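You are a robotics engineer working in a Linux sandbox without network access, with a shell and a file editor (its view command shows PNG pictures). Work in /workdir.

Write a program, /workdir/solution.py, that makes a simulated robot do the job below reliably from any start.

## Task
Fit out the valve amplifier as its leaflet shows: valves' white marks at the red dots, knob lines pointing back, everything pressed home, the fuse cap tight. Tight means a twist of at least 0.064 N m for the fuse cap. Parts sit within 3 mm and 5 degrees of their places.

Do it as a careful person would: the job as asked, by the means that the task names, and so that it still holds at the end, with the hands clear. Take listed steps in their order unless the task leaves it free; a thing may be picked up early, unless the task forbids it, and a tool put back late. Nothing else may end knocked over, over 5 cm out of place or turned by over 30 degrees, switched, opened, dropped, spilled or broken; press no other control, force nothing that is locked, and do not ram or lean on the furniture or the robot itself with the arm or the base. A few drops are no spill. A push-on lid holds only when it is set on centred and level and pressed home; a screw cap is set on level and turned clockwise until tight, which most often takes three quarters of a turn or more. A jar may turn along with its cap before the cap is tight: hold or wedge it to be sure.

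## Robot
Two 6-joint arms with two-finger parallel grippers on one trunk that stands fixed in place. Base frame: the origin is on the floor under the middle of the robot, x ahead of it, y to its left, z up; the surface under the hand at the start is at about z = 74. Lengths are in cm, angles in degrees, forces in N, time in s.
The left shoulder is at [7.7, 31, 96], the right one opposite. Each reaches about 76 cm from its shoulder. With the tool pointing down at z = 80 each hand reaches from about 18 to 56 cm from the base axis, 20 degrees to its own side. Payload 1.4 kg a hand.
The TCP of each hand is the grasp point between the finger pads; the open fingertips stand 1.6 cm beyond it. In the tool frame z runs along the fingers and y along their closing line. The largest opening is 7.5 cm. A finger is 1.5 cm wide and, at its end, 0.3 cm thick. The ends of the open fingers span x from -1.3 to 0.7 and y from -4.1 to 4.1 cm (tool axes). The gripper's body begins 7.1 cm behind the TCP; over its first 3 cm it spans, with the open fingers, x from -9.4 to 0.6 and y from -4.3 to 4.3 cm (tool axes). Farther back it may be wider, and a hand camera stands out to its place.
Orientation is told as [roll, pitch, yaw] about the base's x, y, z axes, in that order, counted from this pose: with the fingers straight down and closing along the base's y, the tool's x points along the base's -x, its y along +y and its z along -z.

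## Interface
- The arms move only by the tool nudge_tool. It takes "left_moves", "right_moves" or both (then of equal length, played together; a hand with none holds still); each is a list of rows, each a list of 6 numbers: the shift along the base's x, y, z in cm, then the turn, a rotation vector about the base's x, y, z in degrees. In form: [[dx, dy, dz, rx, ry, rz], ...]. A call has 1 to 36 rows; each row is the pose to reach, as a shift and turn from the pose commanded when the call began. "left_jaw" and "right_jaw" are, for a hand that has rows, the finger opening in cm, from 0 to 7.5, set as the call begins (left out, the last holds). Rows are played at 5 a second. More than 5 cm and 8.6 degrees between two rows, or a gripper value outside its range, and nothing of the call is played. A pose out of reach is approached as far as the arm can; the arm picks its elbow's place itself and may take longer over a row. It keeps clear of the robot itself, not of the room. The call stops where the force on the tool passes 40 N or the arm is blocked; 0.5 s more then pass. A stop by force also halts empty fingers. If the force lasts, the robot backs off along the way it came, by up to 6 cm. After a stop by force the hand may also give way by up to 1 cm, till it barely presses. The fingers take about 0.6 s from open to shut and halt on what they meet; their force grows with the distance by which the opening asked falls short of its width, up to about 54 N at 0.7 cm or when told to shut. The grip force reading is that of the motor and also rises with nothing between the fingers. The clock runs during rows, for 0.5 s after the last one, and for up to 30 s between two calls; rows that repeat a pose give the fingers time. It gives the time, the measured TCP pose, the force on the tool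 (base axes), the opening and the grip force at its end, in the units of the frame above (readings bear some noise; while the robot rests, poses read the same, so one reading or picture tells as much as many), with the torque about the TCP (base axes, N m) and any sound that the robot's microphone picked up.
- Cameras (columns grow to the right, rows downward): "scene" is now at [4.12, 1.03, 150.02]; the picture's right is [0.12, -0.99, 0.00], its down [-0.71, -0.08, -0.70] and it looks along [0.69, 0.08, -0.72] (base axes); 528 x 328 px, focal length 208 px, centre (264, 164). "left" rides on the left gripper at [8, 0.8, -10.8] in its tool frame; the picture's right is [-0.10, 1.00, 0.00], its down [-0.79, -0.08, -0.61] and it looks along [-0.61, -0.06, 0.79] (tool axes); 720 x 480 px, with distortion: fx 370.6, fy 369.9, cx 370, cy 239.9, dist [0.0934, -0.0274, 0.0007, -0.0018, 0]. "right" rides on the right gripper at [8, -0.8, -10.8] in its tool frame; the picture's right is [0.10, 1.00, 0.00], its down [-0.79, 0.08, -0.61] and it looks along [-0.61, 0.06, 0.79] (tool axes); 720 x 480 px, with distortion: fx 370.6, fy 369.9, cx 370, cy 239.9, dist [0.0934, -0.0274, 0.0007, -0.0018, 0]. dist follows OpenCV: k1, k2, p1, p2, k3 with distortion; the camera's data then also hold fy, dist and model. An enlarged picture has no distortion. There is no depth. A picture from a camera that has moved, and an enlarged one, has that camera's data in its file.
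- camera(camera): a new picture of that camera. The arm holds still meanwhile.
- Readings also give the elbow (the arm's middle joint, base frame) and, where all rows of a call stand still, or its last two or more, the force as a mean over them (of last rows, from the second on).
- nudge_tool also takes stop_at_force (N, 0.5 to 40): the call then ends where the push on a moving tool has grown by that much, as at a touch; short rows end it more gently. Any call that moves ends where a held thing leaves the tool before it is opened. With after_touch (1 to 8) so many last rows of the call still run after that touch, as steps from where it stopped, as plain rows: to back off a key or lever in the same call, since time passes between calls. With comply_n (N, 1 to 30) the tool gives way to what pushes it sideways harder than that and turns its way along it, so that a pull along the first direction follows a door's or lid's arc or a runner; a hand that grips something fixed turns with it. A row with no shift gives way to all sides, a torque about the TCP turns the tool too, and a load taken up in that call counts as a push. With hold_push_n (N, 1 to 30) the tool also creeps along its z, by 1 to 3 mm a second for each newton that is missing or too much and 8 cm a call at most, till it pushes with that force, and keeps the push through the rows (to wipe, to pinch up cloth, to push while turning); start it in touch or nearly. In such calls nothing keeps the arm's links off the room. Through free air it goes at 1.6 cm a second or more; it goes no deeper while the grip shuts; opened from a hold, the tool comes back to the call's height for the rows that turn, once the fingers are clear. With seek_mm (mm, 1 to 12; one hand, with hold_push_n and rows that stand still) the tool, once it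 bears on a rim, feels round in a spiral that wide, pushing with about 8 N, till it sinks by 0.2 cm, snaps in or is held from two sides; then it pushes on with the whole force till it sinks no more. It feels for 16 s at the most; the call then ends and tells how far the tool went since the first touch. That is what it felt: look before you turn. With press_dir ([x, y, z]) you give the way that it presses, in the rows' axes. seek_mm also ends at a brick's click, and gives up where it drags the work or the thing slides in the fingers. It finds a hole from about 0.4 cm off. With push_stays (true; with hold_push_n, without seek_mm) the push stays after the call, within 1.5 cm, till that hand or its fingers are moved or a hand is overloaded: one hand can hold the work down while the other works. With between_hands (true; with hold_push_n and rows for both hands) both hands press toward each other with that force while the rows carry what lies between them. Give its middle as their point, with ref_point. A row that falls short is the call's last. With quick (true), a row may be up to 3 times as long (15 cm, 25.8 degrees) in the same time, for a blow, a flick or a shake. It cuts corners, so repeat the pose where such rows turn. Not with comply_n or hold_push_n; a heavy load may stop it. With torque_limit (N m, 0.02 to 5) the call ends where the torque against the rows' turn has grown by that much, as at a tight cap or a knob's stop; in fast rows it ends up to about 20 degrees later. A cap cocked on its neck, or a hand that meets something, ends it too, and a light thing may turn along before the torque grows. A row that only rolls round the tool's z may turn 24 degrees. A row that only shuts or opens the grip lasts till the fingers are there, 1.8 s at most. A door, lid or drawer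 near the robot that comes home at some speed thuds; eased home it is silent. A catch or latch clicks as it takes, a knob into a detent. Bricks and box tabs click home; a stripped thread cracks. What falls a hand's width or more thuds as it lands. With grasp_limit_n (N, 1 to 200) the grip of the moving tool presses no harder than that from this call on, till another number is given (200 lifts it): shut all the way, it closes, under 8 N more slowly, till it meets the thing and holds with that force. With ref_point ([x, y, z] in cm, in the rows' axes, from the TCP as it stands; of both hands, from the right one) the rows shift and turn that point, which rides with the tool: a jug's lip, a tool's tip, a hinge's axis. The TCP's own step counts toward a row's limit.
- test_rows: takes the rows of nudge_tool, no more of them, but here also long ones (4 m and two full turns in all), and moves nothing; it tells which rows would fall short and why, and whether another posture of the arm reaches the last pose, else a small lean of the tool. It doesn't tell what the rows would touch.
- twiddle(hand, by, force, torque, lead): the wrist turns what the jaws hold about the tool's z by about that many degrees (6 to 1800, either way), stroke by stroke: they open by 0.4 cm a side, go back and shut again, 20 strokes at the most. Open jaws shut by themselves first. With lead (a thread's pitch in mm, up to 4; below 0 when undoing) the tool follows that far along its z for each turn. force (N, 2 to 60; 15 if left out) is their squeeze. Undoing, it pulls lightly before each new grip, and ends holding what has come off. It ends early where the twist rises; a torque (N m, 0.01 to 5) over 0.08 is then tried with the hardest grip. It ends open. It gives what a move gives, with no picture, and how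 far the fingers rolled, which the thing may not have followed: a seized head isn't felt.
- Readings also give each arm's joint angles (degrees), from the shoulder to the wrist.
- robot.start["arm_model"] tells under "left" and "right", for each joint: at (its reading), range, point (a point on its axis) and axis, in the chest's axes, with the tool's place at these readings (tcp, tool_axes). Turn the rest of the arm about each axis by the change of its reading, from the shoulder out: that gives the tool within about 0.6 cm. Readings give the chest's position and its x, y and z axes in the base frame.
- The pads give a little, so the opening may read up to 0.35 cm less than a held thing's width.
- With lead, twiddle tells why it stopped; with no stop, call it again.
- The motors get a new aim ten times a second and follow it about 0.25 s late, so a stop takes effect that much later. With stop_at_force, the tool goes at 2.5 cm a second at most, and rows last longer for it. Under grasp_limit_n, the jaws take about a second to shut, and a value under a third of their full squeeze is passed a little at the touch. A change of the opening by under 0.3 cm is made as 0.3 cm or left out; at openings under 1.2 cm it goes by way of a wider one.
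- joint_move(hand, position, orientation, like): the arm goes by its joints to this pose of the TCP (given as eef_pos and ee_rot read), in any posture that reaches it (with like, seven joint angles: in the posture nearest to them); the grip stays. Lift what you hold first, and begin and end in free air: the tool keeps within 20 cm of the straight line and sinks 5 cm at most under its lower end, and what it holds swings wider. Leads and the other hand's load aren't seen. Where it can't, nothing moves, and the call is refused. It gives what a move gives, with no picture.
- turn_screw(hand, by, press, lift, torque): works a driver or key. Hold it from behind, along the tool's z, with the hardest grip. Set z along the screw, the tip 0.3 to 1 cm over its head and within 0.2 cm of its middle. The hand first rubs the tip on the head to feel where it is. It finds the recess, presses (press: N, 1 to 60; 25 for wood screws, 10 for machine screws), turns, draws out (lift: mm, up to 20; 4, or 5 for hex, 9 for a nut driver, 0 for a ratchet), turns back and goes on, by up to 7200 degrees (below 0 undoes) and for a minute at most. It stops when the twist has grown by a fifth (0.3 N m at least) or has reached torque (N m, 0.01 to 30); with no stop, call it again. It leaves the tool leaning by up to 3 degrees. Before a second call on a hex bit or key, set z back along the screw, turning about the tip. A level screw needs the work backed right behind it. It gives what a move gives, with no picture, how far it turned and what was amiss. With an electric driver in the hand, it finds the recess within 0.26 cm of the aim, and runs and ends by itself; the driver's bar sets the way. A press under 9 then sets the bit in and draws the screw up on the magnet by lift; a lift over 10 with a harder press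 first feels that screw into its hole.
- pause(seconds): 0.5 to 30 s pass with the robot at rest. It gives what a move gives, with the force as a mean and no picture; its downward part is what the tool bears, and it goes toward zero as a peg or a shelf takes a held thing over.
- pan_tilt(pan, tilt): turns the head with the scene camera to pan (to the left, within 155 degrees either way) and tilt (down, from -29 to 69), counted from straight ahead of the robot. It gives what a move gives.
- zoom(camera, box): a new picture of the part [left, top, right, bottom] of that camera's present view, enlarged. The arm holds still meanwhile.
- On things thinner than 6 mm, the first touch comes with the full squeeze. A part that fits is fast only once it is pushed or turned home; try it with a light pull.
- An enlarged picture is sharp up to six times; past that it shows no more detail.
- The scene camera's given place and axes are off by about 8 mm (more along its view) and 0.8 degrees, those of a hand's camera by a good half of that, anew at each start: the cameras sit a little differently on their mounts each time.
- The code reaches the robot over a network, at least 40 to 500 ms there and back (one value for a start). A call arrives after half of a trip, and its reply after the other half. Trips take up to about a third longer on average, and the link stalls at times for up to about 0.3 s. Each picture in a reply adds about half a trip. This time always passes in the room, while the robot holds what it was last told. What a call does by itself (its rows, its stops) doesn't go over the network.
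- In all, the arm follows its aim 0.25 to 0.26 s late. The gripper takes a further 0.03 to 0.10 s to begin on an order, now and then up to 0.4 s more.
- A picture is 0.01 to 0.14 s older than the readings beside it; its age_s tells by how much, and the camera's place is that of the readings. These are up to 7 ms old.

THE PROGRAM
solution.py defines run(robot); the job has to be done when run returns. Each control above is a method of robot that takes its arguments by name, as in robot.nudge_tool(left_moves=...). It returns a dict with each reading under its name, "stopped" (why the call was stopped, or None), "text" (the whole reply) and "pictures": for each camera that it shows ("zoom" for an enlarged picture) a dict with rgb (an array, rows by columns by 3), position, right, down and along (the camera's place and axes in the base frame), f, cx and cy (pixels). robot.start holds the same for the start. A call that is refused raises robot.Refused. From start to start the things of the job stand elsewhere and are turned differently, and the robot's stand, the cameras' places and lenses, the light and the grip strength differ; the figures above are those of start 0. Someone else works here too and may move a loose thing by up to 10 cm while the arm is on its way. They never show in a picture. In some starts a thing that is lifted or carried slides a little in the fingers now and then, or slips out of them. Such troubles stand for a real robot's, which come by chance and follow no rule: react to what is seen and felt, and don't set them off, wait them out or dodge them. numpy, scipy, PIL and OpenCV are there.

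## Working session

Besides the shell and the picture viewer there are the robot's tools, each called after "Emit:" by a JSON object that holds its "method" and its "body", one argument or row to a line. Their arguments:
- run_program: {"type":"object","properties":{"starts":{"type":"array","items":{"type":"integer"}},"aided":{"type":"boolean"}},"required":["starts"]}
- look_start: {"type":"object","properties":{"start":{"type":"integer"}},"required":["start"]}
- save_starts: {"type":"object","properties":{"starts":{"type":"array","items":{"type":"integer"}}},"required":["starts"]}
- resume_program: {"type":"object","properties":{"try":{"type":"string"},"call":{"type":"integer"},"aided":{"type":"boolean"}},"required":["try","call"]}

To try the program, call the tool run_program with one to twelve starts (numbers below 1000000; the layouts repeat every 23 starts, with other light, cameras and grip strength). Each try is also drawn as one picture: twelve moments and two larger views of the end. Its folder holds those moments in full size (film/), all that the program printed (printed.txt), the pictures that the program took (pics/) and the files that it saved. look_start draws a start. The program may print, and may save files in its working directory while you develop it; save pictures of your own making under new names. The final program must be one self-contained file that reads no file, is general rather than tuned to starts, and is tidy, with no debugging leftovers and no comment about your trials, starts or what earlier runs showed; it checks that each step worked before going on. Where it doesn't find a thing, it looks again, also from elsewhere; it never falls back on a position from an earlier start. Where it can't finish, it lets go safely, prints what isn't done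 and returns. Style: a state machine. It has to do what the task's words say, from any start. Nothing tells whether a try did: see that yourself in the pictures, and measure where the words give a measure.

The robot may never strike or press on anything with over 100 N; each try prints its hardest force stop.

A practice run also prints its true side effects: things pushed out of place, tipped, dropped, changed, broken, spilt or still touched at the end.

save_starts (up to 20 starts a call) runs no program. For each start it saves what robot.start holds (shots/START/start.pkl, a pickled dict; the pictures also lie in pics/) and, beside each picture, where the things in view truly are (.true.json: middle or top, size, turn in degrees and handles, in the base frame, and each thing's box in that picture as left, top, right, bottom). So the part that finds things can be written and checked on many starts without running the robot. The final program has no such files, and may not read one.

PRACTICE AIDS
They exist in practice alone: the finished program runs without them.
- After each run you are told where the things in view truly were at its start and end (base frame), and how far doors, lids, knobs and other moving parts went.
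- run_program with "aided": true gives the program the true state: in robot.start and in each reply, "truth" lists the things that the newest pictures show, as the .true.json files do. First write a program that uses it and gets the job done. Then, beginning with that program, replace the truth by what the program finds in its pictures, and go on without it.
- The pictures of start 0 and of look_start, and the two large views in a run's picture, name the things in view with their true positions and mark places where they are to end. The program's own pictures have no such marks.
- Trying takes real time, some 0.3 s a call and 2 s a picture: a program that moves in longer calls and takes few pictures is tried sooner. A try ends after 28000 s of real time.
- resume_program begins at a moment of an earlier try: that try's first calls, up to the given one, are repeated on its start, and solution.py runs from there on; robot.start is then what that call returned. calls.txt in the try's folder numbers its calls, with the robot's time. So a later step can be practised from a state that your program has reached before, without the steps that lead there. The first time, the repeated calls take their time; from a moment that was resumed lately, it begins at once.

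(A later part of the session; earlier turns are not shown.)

```bash
cd /workdir && wc -l src/*.py exp/*.py tools/*.py && cat b.sh mk.sh
```

```text
   266 src/arm.py
   246 src/job.py
   146 src/kin.py
    60 src/model.py
   152 src/parts.py
   181 src/plan.py
    89 src/see.py
   346 src/vision.py
    18 exp/aid.py
    49 exp/base.py
     3 exp/blob.py
    14 exp/c1.py
    68 exp/dbg.py
    20 exp/e1.py
    30 exp/e2.py
    13 exp/e3.py
    30 exp/e4.py
    24 exp/e5.py
    32 exp/e6.py
    20 exp/e7.py
     6 exp/f1.py
    13 exp/g1.py
    16 exp/g2.py
    20 exp/h.py
     8 exp/r.py
     6 exp/u.py
    56 tools/ba.py
     4 tools/blob.py
    30 tools/cal_fuse.py
    11 tools/caprange.py
    46 tools/common.py
     9 tools/fit.py
    20 tools/glass.py
    30 tools/glass2.py
    44 tools/lib.py
    14 tools/mont.py
    25 tools/parts1.py
    28 tools/parts2.py
    10 tools/plans.py
    15 tools/plot5.py
    42 tools/shape.py
    19 tools/stiff.py
  2279 total
#!/bin/bash
cd /workdir; ./mk.sh src/{kin,vision,model,parts,arm,plan,see,job}.py exp/{aid,dbg}.py "$@"
#!/bin/bash
# concatenate parts into solution.py
cd /workdir
out=""
for f in "$@"; do cat $f; echo; echo; done > solution.py
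python3 -m py_compile solution.py
```

```bash
cd /workdir && cat src/arm.py src/kin.py
```

```text
# -------------------------------------------------------------------- arms

class Trouble(Exception):
    """A step did not go as it should."""


class Belief:
    """Kalman filter of how far the hand truly is from where the motors put it."""
    OFFSET, SAG, FOOT, TWIST = slice(0, 6), slice(6, 10), slice(10, 13), slice(13, 16)
    PLAY, TARGET = slice(16, 22), slice(22, 26)
    SPREAD = vec(1.0, 1.0, 1.2, 2.0, 2.0, 2.0, 0.6, 0.6, 0.6, 0.6, 0.6, 0.6, 0.2, 0.5, 0.5, 0.5,
                 0.2, 0.25, 0.3, 0.5, 0.5, 0.5, 0.0, 0.0, 0.0, 0.0)
    LEVERS = vec(45.0, 25.0, 8.0, 8.0)

    def __init__(self, kinematics):
        self.kinematics = kinematics
        self.state = np.zeros(len(self.SPREAD))
        self.covariance = np.diag(self.SPREAD ** 2)
        self.joints, self.target = np.zeros(6), None

    def aim_at(self, thing, doubt=1.0, turn=8.0):
        """From now on the place of this thing is estimated along with the hand's."""
        self.target = thing
        self.covariance[self.TARGET] = self.covariance[:, self.TARGET] = 0.0
        self.covariance[self.TARGET, self.TARGET] = np.diag(vec(doubt, doubt, 0.05, turn) ** 2)

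    def place(self, thing, state):
        if thing is not self.target:
            return thing.place
        x, y, z, turn = state[self.TARGET]
        return stepped(thing.place, vec(x, y, z, 0, 0, turn))

    def kept(self, q):
        """How much of the play seen at the last look still holds at these joint angles."""
        return 0.97 * math.exp(-np.linalg.norm(q - self.joints) / 40.0)

    def tool(self, q, state=None):
        if state is None:
            state = self.state.copy()
            state[self.PLAY] *= self.kept(q)
        points, axes, T = self.kinematics.frames(q)
        lever = np.cross(axes, apply(T, (-4.4, 0, -12)) - points)[1:5, 2] / self.LEVERS
        true = q + state[self.OFFSET] + state[self.PLAY] + np.r_[0, state[self.SAG] * lever, 0]
        return shifted(self.kinematics.frames(true)[2], state[self.FOOT]) @ pose(rotation=rot(state[self.TWIST]))

    def joints_for(self, goal):
        """Motor angles that bring the true hand to the goal, or None."""
        aim = goal
        for _ in range(4):
            q = self.kinematics.solve(aim)
            if q is None:
                return None
            aim = stepped(aim, difference(goal, self.tool(q)))
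        return self.kinematics.solve(aim)

    def slopes(self, q, point):
        """Shift of a tool point and turn of the true hand for a degree at each joint."""
        at = pose(point)
        return np.array([difference(self.tool(q + 0.01 * e) @ at, self.tool(q) @ at) / 0.01 for e in np.eye(6)]).T

    def expect(self, q, mount, thing):
        """Pose of a thing in the hand camera's frame, and its slopes against the state."""
        keep = np.ones(len(self.state))
        keep[self.PLAY] = self.kept(q)
        self.state, self.joints = self.state * keep, q
        self.covariance = self.covariance * np.outer(keep, keep) + np.diag((1 - keep ** 2) * self.SPREAD ** 2)

        def seen(state):
            return inverse(self.tool(q, state) @ mount) @ self.place(thing, state)

        T = seen(self.state)
        return T, np.array([own_step(seen(self.state + 0.01 * e), T) / 0.01 for e in np.eye(len(self.state))]).T

    def learn(self, slopes, spread, step, remaining):
        gain = self.covariance @ slopes.T @ np.linalg.inv(spread)
        self.state = self.state + gain @ step
        self.covariance = self.covariance - gain @ (spread - remaining) @ gain.T
        if self.target is not None:
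            self.target.place = self.place(self.target, self.state)
        self.state[self.TARGET] = 0.0


class Arm:
    """One arm: its commanded pose, its readings and moves that allow for the joints' friction."""
    FRICTION = vec(0.2, 0.8, 0.25, 0.25, 0.3, 0.25)
    FINEST = vec(0.04, 0.08, 0.12, 0.06, 0.06, 0.12)
    STIFFNESS = vec(80.0, 80.0, 80.0, 10.0, 10.0, 10.0)

    def __init__(self, link, side):
        self.link, self.side = link, side
        self.kinematics = Kinematics(link.robot.start["arm_model"][side], vec(0, 0, link.reading["chest position"][2]))
        self.belief = Belief(self.kinematics)
        self.command = self.read
        self.lens = View(link.robot.start["pictures"][side])
        self.mount = inverse(self.read) @ self.lens.pose
        self.resting = self.joints
        self.held = None

    @property
    def read(self):
        turn = Rotation.from_euler("xyz", self.link.reading[self.side + "_ee_rot"], degrees=True)
        return pose(self.link.reading[self.side + "_eef_pos"], turn.as_matrix() @ TOOL_DOWN)

    @property
    def joints(self):
        q = self.kinematics.solve(self.read)
        return q if q is not None else np.delete(vec(*self.link.reading[self.side + "_joint angles"]), 2)

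    @property
    def tool(self):
        return self.belief.tool(self.joints)

    @property
    def opening(self):
        return self.link.reading[self.side + "_opening"]

    @property
    def force(self):
        reading = self.link.reading
        return vec(*(reading.get(self.side + "_mean force") or reading[self.side + "_wrist_force"]))

    def allows(self, q):
        return bool(((q > self.kinematics.limits[:, 0] + 1) & (q < self.kinematics.limits[:, 1] - 1)).all())

    def play(self, poses, jaw=None, **options):
        """Command these poses, one to a row."""
        for first in range(0, len(poses), 36):
            part = poses[first:first + 36]
            arguments = {self.side + "_moves": [difference(T, self.command).tolist() for T in part]}
            if jaw is not None:
                arguments[self.side + "_jaw"] = float(jaw)
            stopped = self.link.call("nudge_tool", **arguments, **options)["stopped"]
            self.command = self.read if stopped else part[-1]
            if stopped:
                raise Trouble(f"the {self.side} arm stopped: {stopped}")

    def glide(self, path, pace=1.0, rest=0, **options):
        """Command the joints through a list of postures, in rows that are short enough."""
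        poses, last = [], self.command
        q = self.kinematics.solve(last)
        q = self.joints if q is None else q
        for goal in path:
            for share in np.linspace(0, 1, 2 + int(4 * np.abs(goal - q).max()))[1:]:
                T = self.kinematics.frames(q + share * (goal - q))[2]
                step = difference(T, last)
                if np.linalg.norm(step[:3]) > 3.0 * pace or np.linalg.norm(step[3:]) > 6.0 * pace:
                    poses.append(T)
                    last = T
            q = goal
        poses += [self.kinematics.frames(q)[2]] * (1 + rest)
        self.play(poses, **options)

    @property
    def trail(self):
        """How far each joint's command is ahead of the joint."""
        ordered = self.kinematics.solve(self.command)
        return np.zeros(6) if ordered is None else ordered - self.joints

    def follow(self, path, push=0.0, point=(0, 0, 0), rest=0, **options):
        """Move the true hand through the poses, each joint led by what its friction takes; push presses it down."""
        q, lead, poses = self.joints, np.clip(self.trail, -2 * self.FRICTION, 2 * self.FRICTION), []
        for goal in path:
            ahead = self.belief.joints_for(goal)
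            if ahead is None:
                raise Trouble("a pose is out of reach")
            lead = np.clip(lead + 6 * (ahead - q), -self.FRICTION, self.FRICTION)
            q = ahead
            poses.append(self.kinematics.frames(q + lead + self.wind_up(q, push, point))[2])
        self.play(poses + poses[-1:] * rest, **options)

    def line(self, goal, step=1.0, **options):
        start, way = self.tool, difference(goal, self.tool)
        count = max(1, math.ceil(max(np.linalg.norm(way[:3]) / step, np.linalg.norm(way[3:]) / (3 * step))))
        self.follow([stepped(start, way * k / count) for k in range(1, count + 1)], **options)

    def settle(self, goal, point, within, tries=5, upward=UP):
        """Bring a point of the tool to where the goal has it. A miss along upward counts for little.

        The large joints stick and slip, so the last millimetres are left to the wrist."""
        weights = np.diag(vec(1, 1, 0.2, 0.04, 0.04, 0.04))
        weights[:2, 2] = -upward[:2]
        for _ in range(tries):
            q, trail = self.joints, self.trail
            off = weights @ np.r_[apply(goal, point) - apply(self.tool, point), difference(goal, self.tool)[3:]]
            if np.linalg.norm(off) < within:
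                return
            slopes = weights @ self.belief.slopes(q, point)
            for joints in ([3, 4, 5], [1, 3, 4, 5], [0, 1, 3, 4, 5], range(6)):
                gap = np.zeros(6)
                gap[joints] = np.linalg.lstsq(slopes[:, joints], off, rcond=0.002)[0]
                if np.linalg.norm(off - slopes @ gap) < 0.8 * within:
                    break
            moves, way = np.abs(gap) > self.FINEST, np.sign(gap)
            if not moves.any():
                return
            ahead = way * np.clip(way * trail + 0.3 * self.FRICTION, 0.6 * self.FRICTION, 2.0)
            self.glide([q + np.where(moves, gap + ahead, 0.8 * trail)])

    def arc(self, point):
        """How a point of the tool moves for each cm that the shoulder alone lifts it."""
        slope = self.belief.slopes(self.joints, point)[:3, 1]
        return slope / slope[2]

    def sink(self, point, depth):
        """Lower a point of the tool by the shoulder alone; the other joints stick, so it cannot stray."""
        q, trail = self.joints, self.trail
        last = math.copysign(self.FRICTION[1], depth) - depth / self.belief.slopes(q, point)[2, 1]
        leads = np.linspace(trail[1], last, 4 + int(4 * abs(depth)))[1:]
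        self.play([self.kinematics.frames(q + np.r_[0.8 * trail[0], lead, 0.8 * trail[2:]])[2] for lead in leads])

    def wind_up(self, q, force, point):
        """How far the joints' commands must lead them for a point of the tool to press down with this force."""
        return np.degrees(-force * np.degrees(self.belief.slopes(q, point)[2]) / 100 / self.STIFFNESS) if force else 0.0

    def bear(self, goal, force, point, pace=0.25):
        """Press down. A firm push counts as a blocked arm at its end, which only takes the push off again."""
        q = self.belief.joints_for(goal)
        if q is None:
            raise Trouble("a pose is out of reach")
        try:
            self.glide([q + self.wind_up(q, force, point)], pace=pace, rest=2)
        except Trouble:
            if "blocked" not in (self.link.reading["stopped"] or ""):
                raise

    def relax(self):
        """Take the push off whatever the hand touches."""
        for _ in range(2):
            self.glide([self.joints], pace=0.5, rest=1)

    def grip(self, opening, rows=4, **options):
        self.play([self.command] * rows, jaw=opening, **options)

    def picture(self):
        return self.link.picture(self.side)

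    def close_up(self, points, border):
        """An enlarged picture round points of the base frame."""
        return self.link.close_up(self.side, self.lens, apply(inverse(self.tool @ self.mount), points), border)


class Link:
    """The robot with its newest reading."""

    def __init__(self, robot):
        self.robot, self.reading = robot, robot.start

    def call(self, name, **arguments):
        self.reading = getattr(self.robot, name)(**arguments)
        return self.reading

    def heard(self, sound):
        return any(line.startswith("heard") and sound in line for line in self.reading["text"].split("\n"))

    def picture(self, camera):
        return View(self.robot.camera(camera=camera)["pictures"][camera])

    def close_up(self, camera, view, points, border=0.0):
        """An enlarged picture round points (camera frame) of the camera's present view."""
        pixels = view.project(points)
        middle = (pixels.min(axis=0) + pixels.max(axis=0)) / 2
        half = np.ptp(pixels, axis=0) / 2 + border * view.focal / points[:, 2].mean()
        half = view.size * np.clip((half / view.size).max(), 1 / 12, 0.45)
        middle = np.clip(middle, half, view.size - half)
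        box = np.r_[middle - half, middle + half].tolist()
        return View(self.robot.zoom(camera=camera, box=box)["pictures"]["zoom"])
import math
import numpy as np
import cv2
from scipy import ndimage, optimize
from scipy.spatial.transform import Rotation

# ---------------------------------------------------------------- geometry

UP = np.array([0.0, 0.0, 1.0])
TOOL_DOWN = np.diag([-1.0, 1.0, -1.0])


def vec(*values):
    return np.array(values, float)


def unit(v):
    return v / np.linalg.norm(v, axis=-1, keepdims=True)


def wrap(degrees):
    return (degrees + 180.0) % 360.0 - 180.0


def rot(rotvec):
    """Rotation matrix of a rotation vector in degrees."""
    return cv2.Rodrigues(np.radians(np.asarray(rotvec, float)))[0]


def rotvec(matrix):
    return Rotation.from_matrix(matrix).as_rotvec(degrees=True)


def rot_z(degrees):
    c, s = math.cos(math.radians(degrees)), math.sin(math.radians(degrees))
    return np.array([[c, -s, 0], [s, c, 0], [0, 0, 1.0]])


def rot_y(degrees):
    c, s = math.cos(math.radians(degrees)), math.sin(math.radians(degrees))
    return np.array([[c, 0, s], [0, 1.0, 0], [-s, 0, c]])


def rot_x(degrees):
    c, s = math.cos(math.radians(degrees)), math.sin(math.radians(degrees))
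    return np.array([[1.0, 0, 0], [0, c, -s], [0, s, c]])


def pose(position=(0, 0, 0), rotation=None):
    T = np.eye(4)
    T[:3, 3] = position
    if rotation is not None:
        T[:3, :3] = rotation
    return T


def inverse(T):
    return pose(-T[:3, :3].T @ T[:3, 3], T[:3, :3].T)


def apply(T, points):
    return np.asarray(points, float) @ T[:3, :3].T + T[:3, 3]


def shifted(T, shift):
    return pose(T[:3, 3] + shift, T[:3, :3])


def difference(goal, start):
    """Shift and turn (base axes) that lead from one pose to another."""
    return np.r_[goal[:3, 3] - start[:3, 3], rotvec(goal[:3, :3] @ start[:3, :3].T)]


def stepped(T, step):
    return pose(T[:3, 3] + step[:3], rot(step[3:]) @ T[:3, :3])


def hand_rotation(heading, lean):
    """Jaws level, the camera behind the fingers looking toward heading, fingers leaning that way."""
    return rot_z(heading) @ rot_y(-lean) @ TOOL_DOWN


# -------------------------------------------------------------- kinematics

class Kinematics:
    """Closed-form model of one arm, with its lengths taken from the robot's arm model."""

    def __init__(self, model, chest):
        keep = [0, 1, 3, 4, 5, 6]
        point = np.array(model["point"], float)[keep] + chest
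        axis = np.array(model["axis"], float)[keep]
        at = np.array(model["at"], float)[keep]
        self.limits = np.array(model["range"], float)[keep]
        self.foot = vec(point[0, 0], point[0, 1], point[1, 2])
        self.side = float(np.sign(axis[0, 2]))
        self.offset = np.linalg.norm(point[1, :2] - point[0, :2])
        self.upper = np.linalg.norm(point[2] - point[1])
        fore = point[3] - point[2]
        self.fore = np.linalg.norm(fore)
        self.crank = at[1] + at[2] - math.degrees(math.atan2(np.hypot(*fore[:2]), fore[2]))
        self.wrist = np.linalg.norm(np.cross(point[4] - point[3], axis[4]))
        centre = point[4] - axis[4] * np.dot(point[4] - point[3], axis[4])
        self.reach = np.array(model["tool_axes"], float) @ (np.array(model["tcp"]) + chest - centre)
        self.reach[1] = 0.0

    def frames(self, q):
        """Points and axes of the six joints, and the tool's pose."""
        plane = rot_z(self.side * q[0])
        across, up = plane[:, 1], UP
        shoulder = self.foot + self.offset * plane[:, 0]
        elbow = shoulder + self.upper * (plane @ rot_y(q[1]))[:, 2]
        wrist = elbow + self.fore * (plane @ rot_y(q[1] + q[2] - self.crank))[:, 2]
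        link = plane @ rot_y(q[1] + q[2] + q[3])
        centre = wrist + self.wrist * link[:, 2]
        R = link @ rot_x(self.side * (q[4] - 90.0)) @ rot_z(q[5] * self.side)
        points = np.array([self.foot, shoulder, elbow, wrist, centre, centre])
        axes = np.array([self.side * up, across, across, across, self.side * link[:, 0], self.side * R[:, 2]])
        return points, axes, pose(centre + R @ self.reach, R)

    def solve(self, T):
        """Joint angles (elbow up) for a tool pose, or None where it is out of reach."""
        R = T[:3, :3]
        centre = T[:3, 3] - R @ self.reach - self.foot
        heading = math.degrees(math.atan2(centre[1], centre[0]))
        local = rot_z(-heading) @ R
        swing = -math.degrees(math.asin(np.clip(local[1, 2], -1, 1)))
        pitch = math.degrees(math.atan2(local[0, 2], local[2, 2])) % 360.0
        last = (rot_y(pitch) @ rot_x(swing)).T @ local
        roll = math.degrees(math.atan2(last[1, 0], last[0, 0]))
        out = math.hypot(centre[0], centre[1]) - self.offset - self.wrist * math.sin(math.radians(pitch))
        high = centre[2] - self.wrist * math.cos(math.radians(pitch))
        span = math.hypot(out, high)
        cosine = (span ** 2 - self.upper ** 2 - self.fore ** 2) / (2 * self.upper * self.fore)
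        if abs(cosine) > 1:
            return None
        bend = math.acos(cosine)
        lift = math.degrees(math.atan2(out, high) - math.atan2(self.fore * math.sin(bend),
                                                               self.upper + self.fore * cosine))
        elbow = math.degrees(bend) + self.crank
        return vec(self.side * heading, lift, elbow, pitch - lift - elbow, 90 + self.side * swing,
                   self.side * roll)

    def jacobian(self, q):
        """Shift (cm) and turn (degrees) of the tool for a degree at each joint."""
        points, axes, T = self.frames(q)
        return np.vstack([np.radians(np.cross(axes, T[:3, 3] - points)).T, axes.T])
```

```bash
cd /workdir && cat src/job.py src/parts.py
```

```text
# ----------------------------------------------------------------- the job

FLEX = 0.03    # cm that the readings sink for each newton of push, beyond what the hand truly does
HOVER = 0.5    # cm between a held part and the opening that it is aimed at
THREAD, PITCH = 0.3, 0.15    # cm that the fuse cap sinks on its thread: in all, and in one turn


class Job:
    """The state machine: each state is a method that returns the next one."""

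    def __init__(self, robot):
        self.link = Link(robot)
        self.arms = [Arm(self.link, side) for side in ("left", "right")]
        self.room = Room()
        self.oriented = set()
        self.part = self.arm = self.plan = None
        self.gate = self.misses = 0

    def run(self, state):
        while state is not None:
            state = state()

    # ---- moves and looks that the states share

    def travel(self, arm, goal, jaw=None):
        skin = np.concatenate(Gripper(max(arm.opening, jaw or 0)).skin())
        carried = self.part if arm.held is not None else None
        if carried is not None:
            skin = np.r_[skin, apply(arm.held, carried.skin())]
        route = plan_route(arm, goal, skin, self.room.solids(without=carried))
        if route is None:
            raise Trouble("there is no free way")
        arm.glide(route, rest=1, jaw=jaw)

    def park(self, arm):
        """Swing the arm aside, away from the amplifier."""
        x, y, _ = self.room.amplifier.place[:3, 3] - arm.kinematics.foot
        heading = math.degrees(math.atan2(y, x)) + (65 if arm.side == "left" else -65)
        goal = arm.belief.tool(np.r_[arm.kinematics.side * heading, arm.resting[1:]])
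        if np.linalg.norm(difference(goal, arm.tool)[:3]) > 6:
            self.travel(arm, goal)

    def take_up(self, arm):
        """Make this the working arm; on first use it looks at the amplifier to learn where its hand truly is."""
        self.arm = arm
        self.park(self.arms[arm is self.arms[0]])
        if arm not in self.oriented:
            amplifier = self.room.amplifier
            facing = rotvec(amplifier.place[:3, :3])[2]
            for distance, lean in ((34, 10), (22, 25)):
                _, goal = plan_view(self.room, [arm], apply(amplifier.place, (-3, 0, PLATE)), distance, facing, lean)
                self.travel(arm, goal)
                if sight(arm, [arm.picture()], amplifier, self.room).support > 0.5:
                    self.oriented.add(arm)
            if arm not in self.oriented:
                raise Trouble("the hand camera does not find the amplifier")

    def grasp_pose(self, back=0.0):
        return self.part.place @ self.part.hold(self.plan.pick_heading, self.plan.lean) @ pose((0, 0, -back))

    def seat_pose(self, height, turn=0.0):
        """The tool's pose that holds the part this high over its seat."""
        return self.room.seat(self.part) @ pose((0, 0, height), rot_z(turn)) @ inverse(self.arm.held)

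    def offset(self):
        """Shift and turn of the held part from its seat."""
        return own_step(self.arm.tool @ self.arm.held, self.room.seat(self.part))

    def tip(self):
        """The lowest point of the held part, in the tool's frame."""
        return apply(self.arm.held, (0, 0, -self.part.hangs))

    def look_at_part(self):
        arm, part = self.arm, self.part
        views = [arm.picture()]
        if in_sight(arm, self.room.amplifier, self.room) > 0.15:
            sight(arm, views, self.room.amplifier, self.room)
        return in_sight(arm, part, self.room) < 0.3 or sight(arm, views, part, self.room).support > 0.5

    def look_at_seat(self, closely):
        """Measure the amplifier and the held part in one picture."""
        arm, part = self.arm, self.part
        part.place = arm.tool @ arm.held
        views = [arm.picture()]
        if closely:
            views.append(arm.close_up(apply(part.place, [(0, 0, -part.hangs), (0, 0, min(part.body.top, 3.2))]), 1.5))
        found = sight(arm, views[:1], self.room.amplifier, self.room).support > 0.5
        if closely:
            found &= sight_held(arm, views[1:], part, self.room).support > 0.5
        return found

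    def height_under_load(self, force):
        """How high the held part is over its seat while the hand presses on it."""
        arm, part = self.arm, self.part
        part.place = arm.tool @ arm.held
        fit = sight_bent(arm, arm.picture(), self.room, force)
        if fit.support < 0.5:
            return self.offset()[2] + FLEX * force
        return (inverse(arm.mount @ fit.T @ part.seat) @ arm.held)[2, 3]

    # ---- states

    def choose(self):
        self.part = next((part for part in self.room.parts if not part.fitted), None)
        return self.finish if self.part is None else self.approach

    def approach(self):
        self.plan = plan_transfer(self.room, self.arms, self.part)
        if self.plan is None:
            raise Trouble("no hold reaches both the part and its seat")
        self.take_up(self.plan.arm)
        self.travel(self.arm, self.grasp_pose(self.part.standoff + 3), jaw=self.part.width + 2 * SLACK)
        self.arm.belief.aim_at(self.part)
        if not self.look_at_part():
            raise Trouble("the part is not where it was")
        return self.reach

    def reach(self):
        arm = self.arm
        for back, within in ((0.6 * self.part.standoff, 0.2), (0.0, 0.1)):
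            arm.line(self.grasp_pose(back), step=0.8)
            arm.settle(self.grasp_pose(back), self.part.pad, within)
            if not self.look_at_part():
                raise Trouble("the part is not where it was")
        arm.settle(self.grasp_pose(), self.part.pad, 0.1)
        return self.grasp

    def grasp(self):
        arm, part = self.arm, self.part
        arm.grip(0, rows=8, grasp_limit_n=part.squeeze)
        if not -0.45 < arm.opening - part.width < 0.25:
            raise Trouble("the fingers did not close on the part")
        arm.belief.aim_at(None)
        arm.held = inverse(arm.tool) @ part.place @ pose(rotation=rot_z(self.plan.pick_heading - self.plan.seat_heading))
        arm.held[1, 3] -= apply(arm.held, (0, 0, part.grip_height))[1]
        return self.lift

    def lift(self):
        arm, start = self.arm, self.arm.tool
        arm.line(shifted(start, UP * (self.part.draw + 1.0)), step=0.3)
        arm.line(shifted(start, UP * 5.0))
        self.gate = self.misses = 0
        return self.carry

    def carry(self):
        self.travel(self.arm, self.seat_pose(self.part.gates[0] + 3.0))
        self.look_at_seat(closely=True)
        return self.align

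    def align(self):
        """Hover where the shoulder alone would lower the part into its next opening."""
        arm, part = self.arm, self.part
        gate, arc = part.gates[self.gate], arm.arc(self.tip())
        arm.line(shifted(self.seat_pose(gate), (HOVER + 0.3) * arc), step=0.6)
        for look in range(5):
            arm.settle(shifted(self.seat_pose(gate), HOVER * arc), self.tip(), 0.07, 3, arc)
            if self.look_at_seat(closely=look == 0):
                miss = apply(arm.tool, self.tip()) - apply(self.seat_pose(gate), self.tip())
                if np.linalg.norm(miss - miss[2] * arc) < part.leeway:
                    break
        return self.insert

    def insert(self):
        arm, part = self.arm, self.part
        gate = part.gates[self.gate]
        for depth in (0.5, 1.2):
            arm.sink(self.tip(), self.offset()[2] - gate + depth)
            if self.offset()[2] < gate - 0.4:
                break
        if self.height_under_load(3.0) < gate - 0.2:
            self.gate += 1
            return self.align if self.gate < len(part.gates) else getattr(self, part.fastening)
        self.misses += 1
        if self.misses > 3:
            raise Trouble("the part does not go in")
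        arm.sink(self.tip(), -1.0)
        return self.align

    def press(self):
        arm, part = self.arm, self.part
        arm.line(self.seat_pose(0.0), step=0.25)
        for force in (23.0, 28.0, 33.0):
            arm.bear(self.seat_pose(0.2), force, self.tip(), pace=0.4)
            snapped = self.link.heard("snap")
            arm.relax()
            if self.look_at_seat(closely=True) and self.offset()[2] < (0.35 if snapped else 0.2):
                return self.release
        raise Trouble("the part does not go home")

    def lower(self):
        """Take the fuse as far down its bore as the fingers can; it slides the rest of the way."""
        self.arm.line(self.seat_pose(0.55), step=0.25)
        if self.height_under_load(2.0) > 1.1:
            raise Trouble("the fuse sticks in its holder")
        self.arm.relax()
        return self.release

    def set_on(self):
        """Bring the cap down on the start of its thread."""
        self.arm.sink(self.tip(), self.offset()[2] + 0.5)
        if self.height_under_load(3.0) > THREAD + 0.2:
            raise Trouble("the cap does not reach its thread")
        self.heading, self.turned = self.plan.seat_heading, 0.0
        self.sweep = plan_sweep(self.room, self.arm, self.part, self.plan)
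        return self.screw

    def screw(self):
        """One clockwise stroke. On a tight cap the fingers slip, and the twist stays high."""
        arm, seat = self.arm, self.room.seat(self.part)
        start, stroke = inverse(seat) @ arm.tool, self.heading - self.sweep[0]
        path = [seat @ pose(rotation=rot_z(-turn)) @ start for turn in np.linspace(0, stroke, 2 + int(stroke / 4))[1:]]
        for leg in np.array_split(path, 3):
            arm.follow(leg, push=2.5, point=self.tip(), rest=1)
        self.turned += stroke
        arm.relax()
        return self.regrip if self.turned < 900 else self.release

    def regrip(self):
        arm, part, (low, high) = self.arm, self.part, self.sweep
        rise = max(THREAD - PITCH * self.turned / 360, 0.0) + 0.1
        path = [self.room.seat(part) @ pose((0, 0, rise)) @ part.hold(heading, self.plan.lean)
                for heading in np.linspace(low, high, 2 + int((high - low) / 6))]
        arm.grip(part.width + 1.0)
        arm.follow(path[1:])
        sight(arm, [arm.picture()], self.room.amplifier, self.room)
        arm.settle(path[-1], part.pad, 0.1, 3)
        arm.relax()
        arm.grip(0, rows=5, grasp_limit_n=part.squeeze)
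        self.heading = high
        arm.held = inverse(arm.tool) @ self.room.seat(part) @ pose((0, 0, rise - 0.1))
        return self.screw

    def release(self):
        arm, part = self.arm, self.part
        part.place = arm.tool @ arm.held
        arm.grip(part.width + 0.8)
        arm.held = None
        arm.belief.aim_at(part, 0.2, 2.0)
        arm.line(shifted(arm.tool, UP * (part.body.top - part.grip_height + 3.0)), step=0.8)
        self.look_at_part()
        part.fitted = True
        return self.choose

    def finish(self):
        for arm in self.arms:
            self.park(arm)
class Thing:
    """Something that can be fitted to a picture, by the circles and outlines of its round body."""
    keyed = False        # whether its turn about its axis matters
    rings = ()           # sharp circular edges, as (radius, height)
    flanks = ()          # sharp outlines, as pairs of (radius, height)
    spacing = 0.12       # distance between marks along an edge
    place = None         # its pose in the base frame, once it is found

    def details(self, eye):
        return Marks()

    def marks(self, eye, screens):
        """The marks that can be seen from the eye (own frame) past the screens."""
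        marks = self.details(eye)
        for ring in self.rings:
            marks += ring_marks(*ring, self.spacing)
        for flank in self.flanks:
            marks += flank_marks(*flank, eye, self.spacing)
        return marks[~hidden(marks.points, eye, [(self.opaque, np.eye(4), -0.04)] + screens)]


class Amplifier(Thing):
    name, keyed = "amplifier", True

    def marks(self, eye, screens):
        return amplifier_marks(eye, screens)


class Block(Thing):
    """A wooden block in which parts stand."""
    keyed = True

    def __init__(self, name, depth, width, height):
        self.name = name
        self.body = self.opaque = Box((-depth / 2, -width / 2, 0), (depth / 2, width / 2, height))

    def details(self, eye):
        (x, y, z), marks = self.body.high, Marks()
        corners = [(x, y), (-x, y), (-x, -y), (x, -y)]
        for first, second in zip(corners, corners[1:] + corners[:1]):
            for start, end in (((*first, 0), (*second, 0)), ((*first, z), (*second, z)), ((*first, 0), (*first, z))):
                marks += line_marks(start, end, x / 10)
        return marks


class Part(Thing):
    """A loose part. Its frame lies in the middle of its underside, x toward the amplifier's back when fitted."""
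    stands = 0.0         # height of its frame over the table where it is laid out
    hangs = 0.0          # how far it reaches below its frame
    draw = 0.0           # how far it sticks in the block that holds it
    pad = (-0.3, 0.0, 0.8)
    squeeze = 40.0
    leeway = 0.08        # how far off it may be aimed at its opening
    fastening = "press"  # the state that makes it fast
    leans = range(10, 56, 5)
    turns = range(-90, 91, 10)

    def __init__(self, name, profile, seat, gates, grip_height):
        self.name, self.seat = name, pose(seat)
        self.body = self.opaque = Lathe(profile)
        self.gates, self.grip_height = gates, grip_height
        self.width = 2 * float(self.body.radius_at(grip_height))
        self.standoff = self.body.top - grip_height + 3.5
        self.fitted = False

    def hold(self, heading, lean):
        """The tool's pose in the part's frame."""
        R = hand_rotation(heading, lean)
        return pose(vec(0, 0, self.grip_height) - R @ self.pad, R)

    def skin(self):
        r = self.body.radius
        return np.array([(r * math.cos(a), r * math.sin(a), z) for a in np.arange(0, 6.28, 0.785)
                         for z in np.linspace(-self.hangs, self.body.top, 4)])


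class Valve(Part):
    keyed, stands, hangs, draw, pad = True, 2.0, 1.4, 1.4, (0.0, 0.0, 0.0)
    turns = range(-50, 51, 10)

    def __init__(self, name, height, disc, bulbous):
        self.glass = [(1.4, 2.3), (1.4, height - 1.35)]
        if bulbous:
            self.glass = [(1.35, 2.3), (1.74, 0.425 * height), (1.9, 0.617 * height), (1.36, 0.797 * height),
                          (1.36, height - 1.22)]
        profile = [(1.45, 0), (1.45, 2.15), *self.glass, (1.1, height - 0.45), (0.5, height)]
        super().__init__(name, profile, (0, SOCKET_Y[name], SOCKET_TOP), (1.4,), 0.59 * height if bulbous else 5.0)
        self.opaque = Lathe([(1.45, 0), (1.45, 2.1), (0.5, 2.15), (0.5, 3.0), (0.85, 3.0), (0.85, disc), (1.15, disc),
                             (1.15, height - 0.75), (0.5, height - 0.15)])
        self.rings = ((1.45, 0.0), (1.392, 2.148), (1.16, disc))
        self.flanks = (((1.45, 0.05), (1.45, 2.05)), *zip(self.glass, self.glass[1:]))

    def details(self, eye):
        marks = dome_marks(*self.glass[-1], self.body.top, eye)
        for side in (-1, 1):
            marks += line_marks((-1.458, side * 0.205, 0.25), (-1.458, side * 0.205, 1.9), 0.08)
            pin = vec(-0.6, side * 0.595, 0)
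            marks += flank_marks((0.183, -1.27), (0.183, 0), eye - pin, 0.1).moved(pose(pin))
        for z in (0.189, 1.937):
            marks += line_marks((-1.472, -0.15, z), (-1.472, 0.15, z), 0.08)
        return marks


class Shield(Part):
    pad, spacing = (0.0, 0.0, 0.0), 0.2
    rings = ((2.05, 0.0), (2.0, 9.6), (0.78, 9.6))
    flanks = (((2.05, 0.1), (2.05, 9.4)),)

    def __init__(self):
        super().__init__("shield", [(2.05, 0), (2.05, 9.6)], (0, SOCKET_Y["driver"], PLATE), (9.1, 1.7), 7.6)


class Fuse(Part):
    stands, draw, squeeze, spacing, fastening = 0.4, 1.2, 25.0, 0.05, "lower"
    rings = ((0.3175, 0.055), (0.263, 0.61), (0.3175, 2.645), (0.263, 3.2))
    flanks = (((0.3175, 0.08), (0.3175, 0.52)), ((0.292, 0.7), (0.292, 2.5)), ((0.3175, 2.68), (0.3175, 3.12)))

    def __init__(self):
        super().__init__("fuse", [(0.3175, 0), (0.3175, 3.2)], (FRONT_ROW, HOLDER_Y, PLATE), (2.13,), 2.75)
        self.opaque = Lathe([(0.26, 0), (0.3175, 0.055), (0.3175, 0.55), (0.26, 0.61), (0, 0.61), (0, 2.59), (0.26, 2.59),
                             (0.3175, 2.645), (0.3175, 3.145), (0.26, 3.2)])


class Cap(Part):
    fastening, leans = "set_on", (35, 40)
    rings = ((0.98, 0.0), (0.91, 2.2))
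    flanks = (((0.99, 0.05), (0.99, 2.05)),)

    def __init__(self):
        super().__init__("fuse cap", [(1.0, 0), (1.0, 2.2)], (FRONT_ROW, HOLDER_Y, PLATE + 1.3), (0.83,), 1.55)


class Knob(Part):
    keyed, spacing = True, 0.1

    def __init__(self, name, skirt, radius, face):
        profile = [(skirt, 0), (skirt, 0.3), (radius, 0.35), (radius, 1.75), (face, 1.88)]
        super().__init__(name, profile, (FRONT_ROW, DIALS[name][0], PLATE + 0.3), (1.2,), 1.45)
        self.face, self.rings = face, ((skirt, 0.0), (face, 1.88))
        self.flanks = (((skirt, 0.02), (skirt, 0.28)), ((radius, 0.5), (radius, 1.7)))

    def details(self, eye):
        return sum((line_marks((0.3, y, 1.9), (self.face - 0.05, y, 1.9), 0.05) for y in (-0.08, 0.08)), Marks())


def parts_in_order():
    return [Valve("rectifier", 8.7, 7.15, True), Valve("output R", 9.3, 7.5, True), Valve("output L", 9.3, 7.5, True),
            Valve("driver", 7.4, 6.61, False), Shield(), Fuse(), Cap(),
            Knob("small knob", 1.05, 0.95, 0.86), Knob("large knob", 1.45, 1.3, 1.18)]


ROBOT_PLATE = Box((-9, -42, 86.5), (16, 42, 89.5))
```

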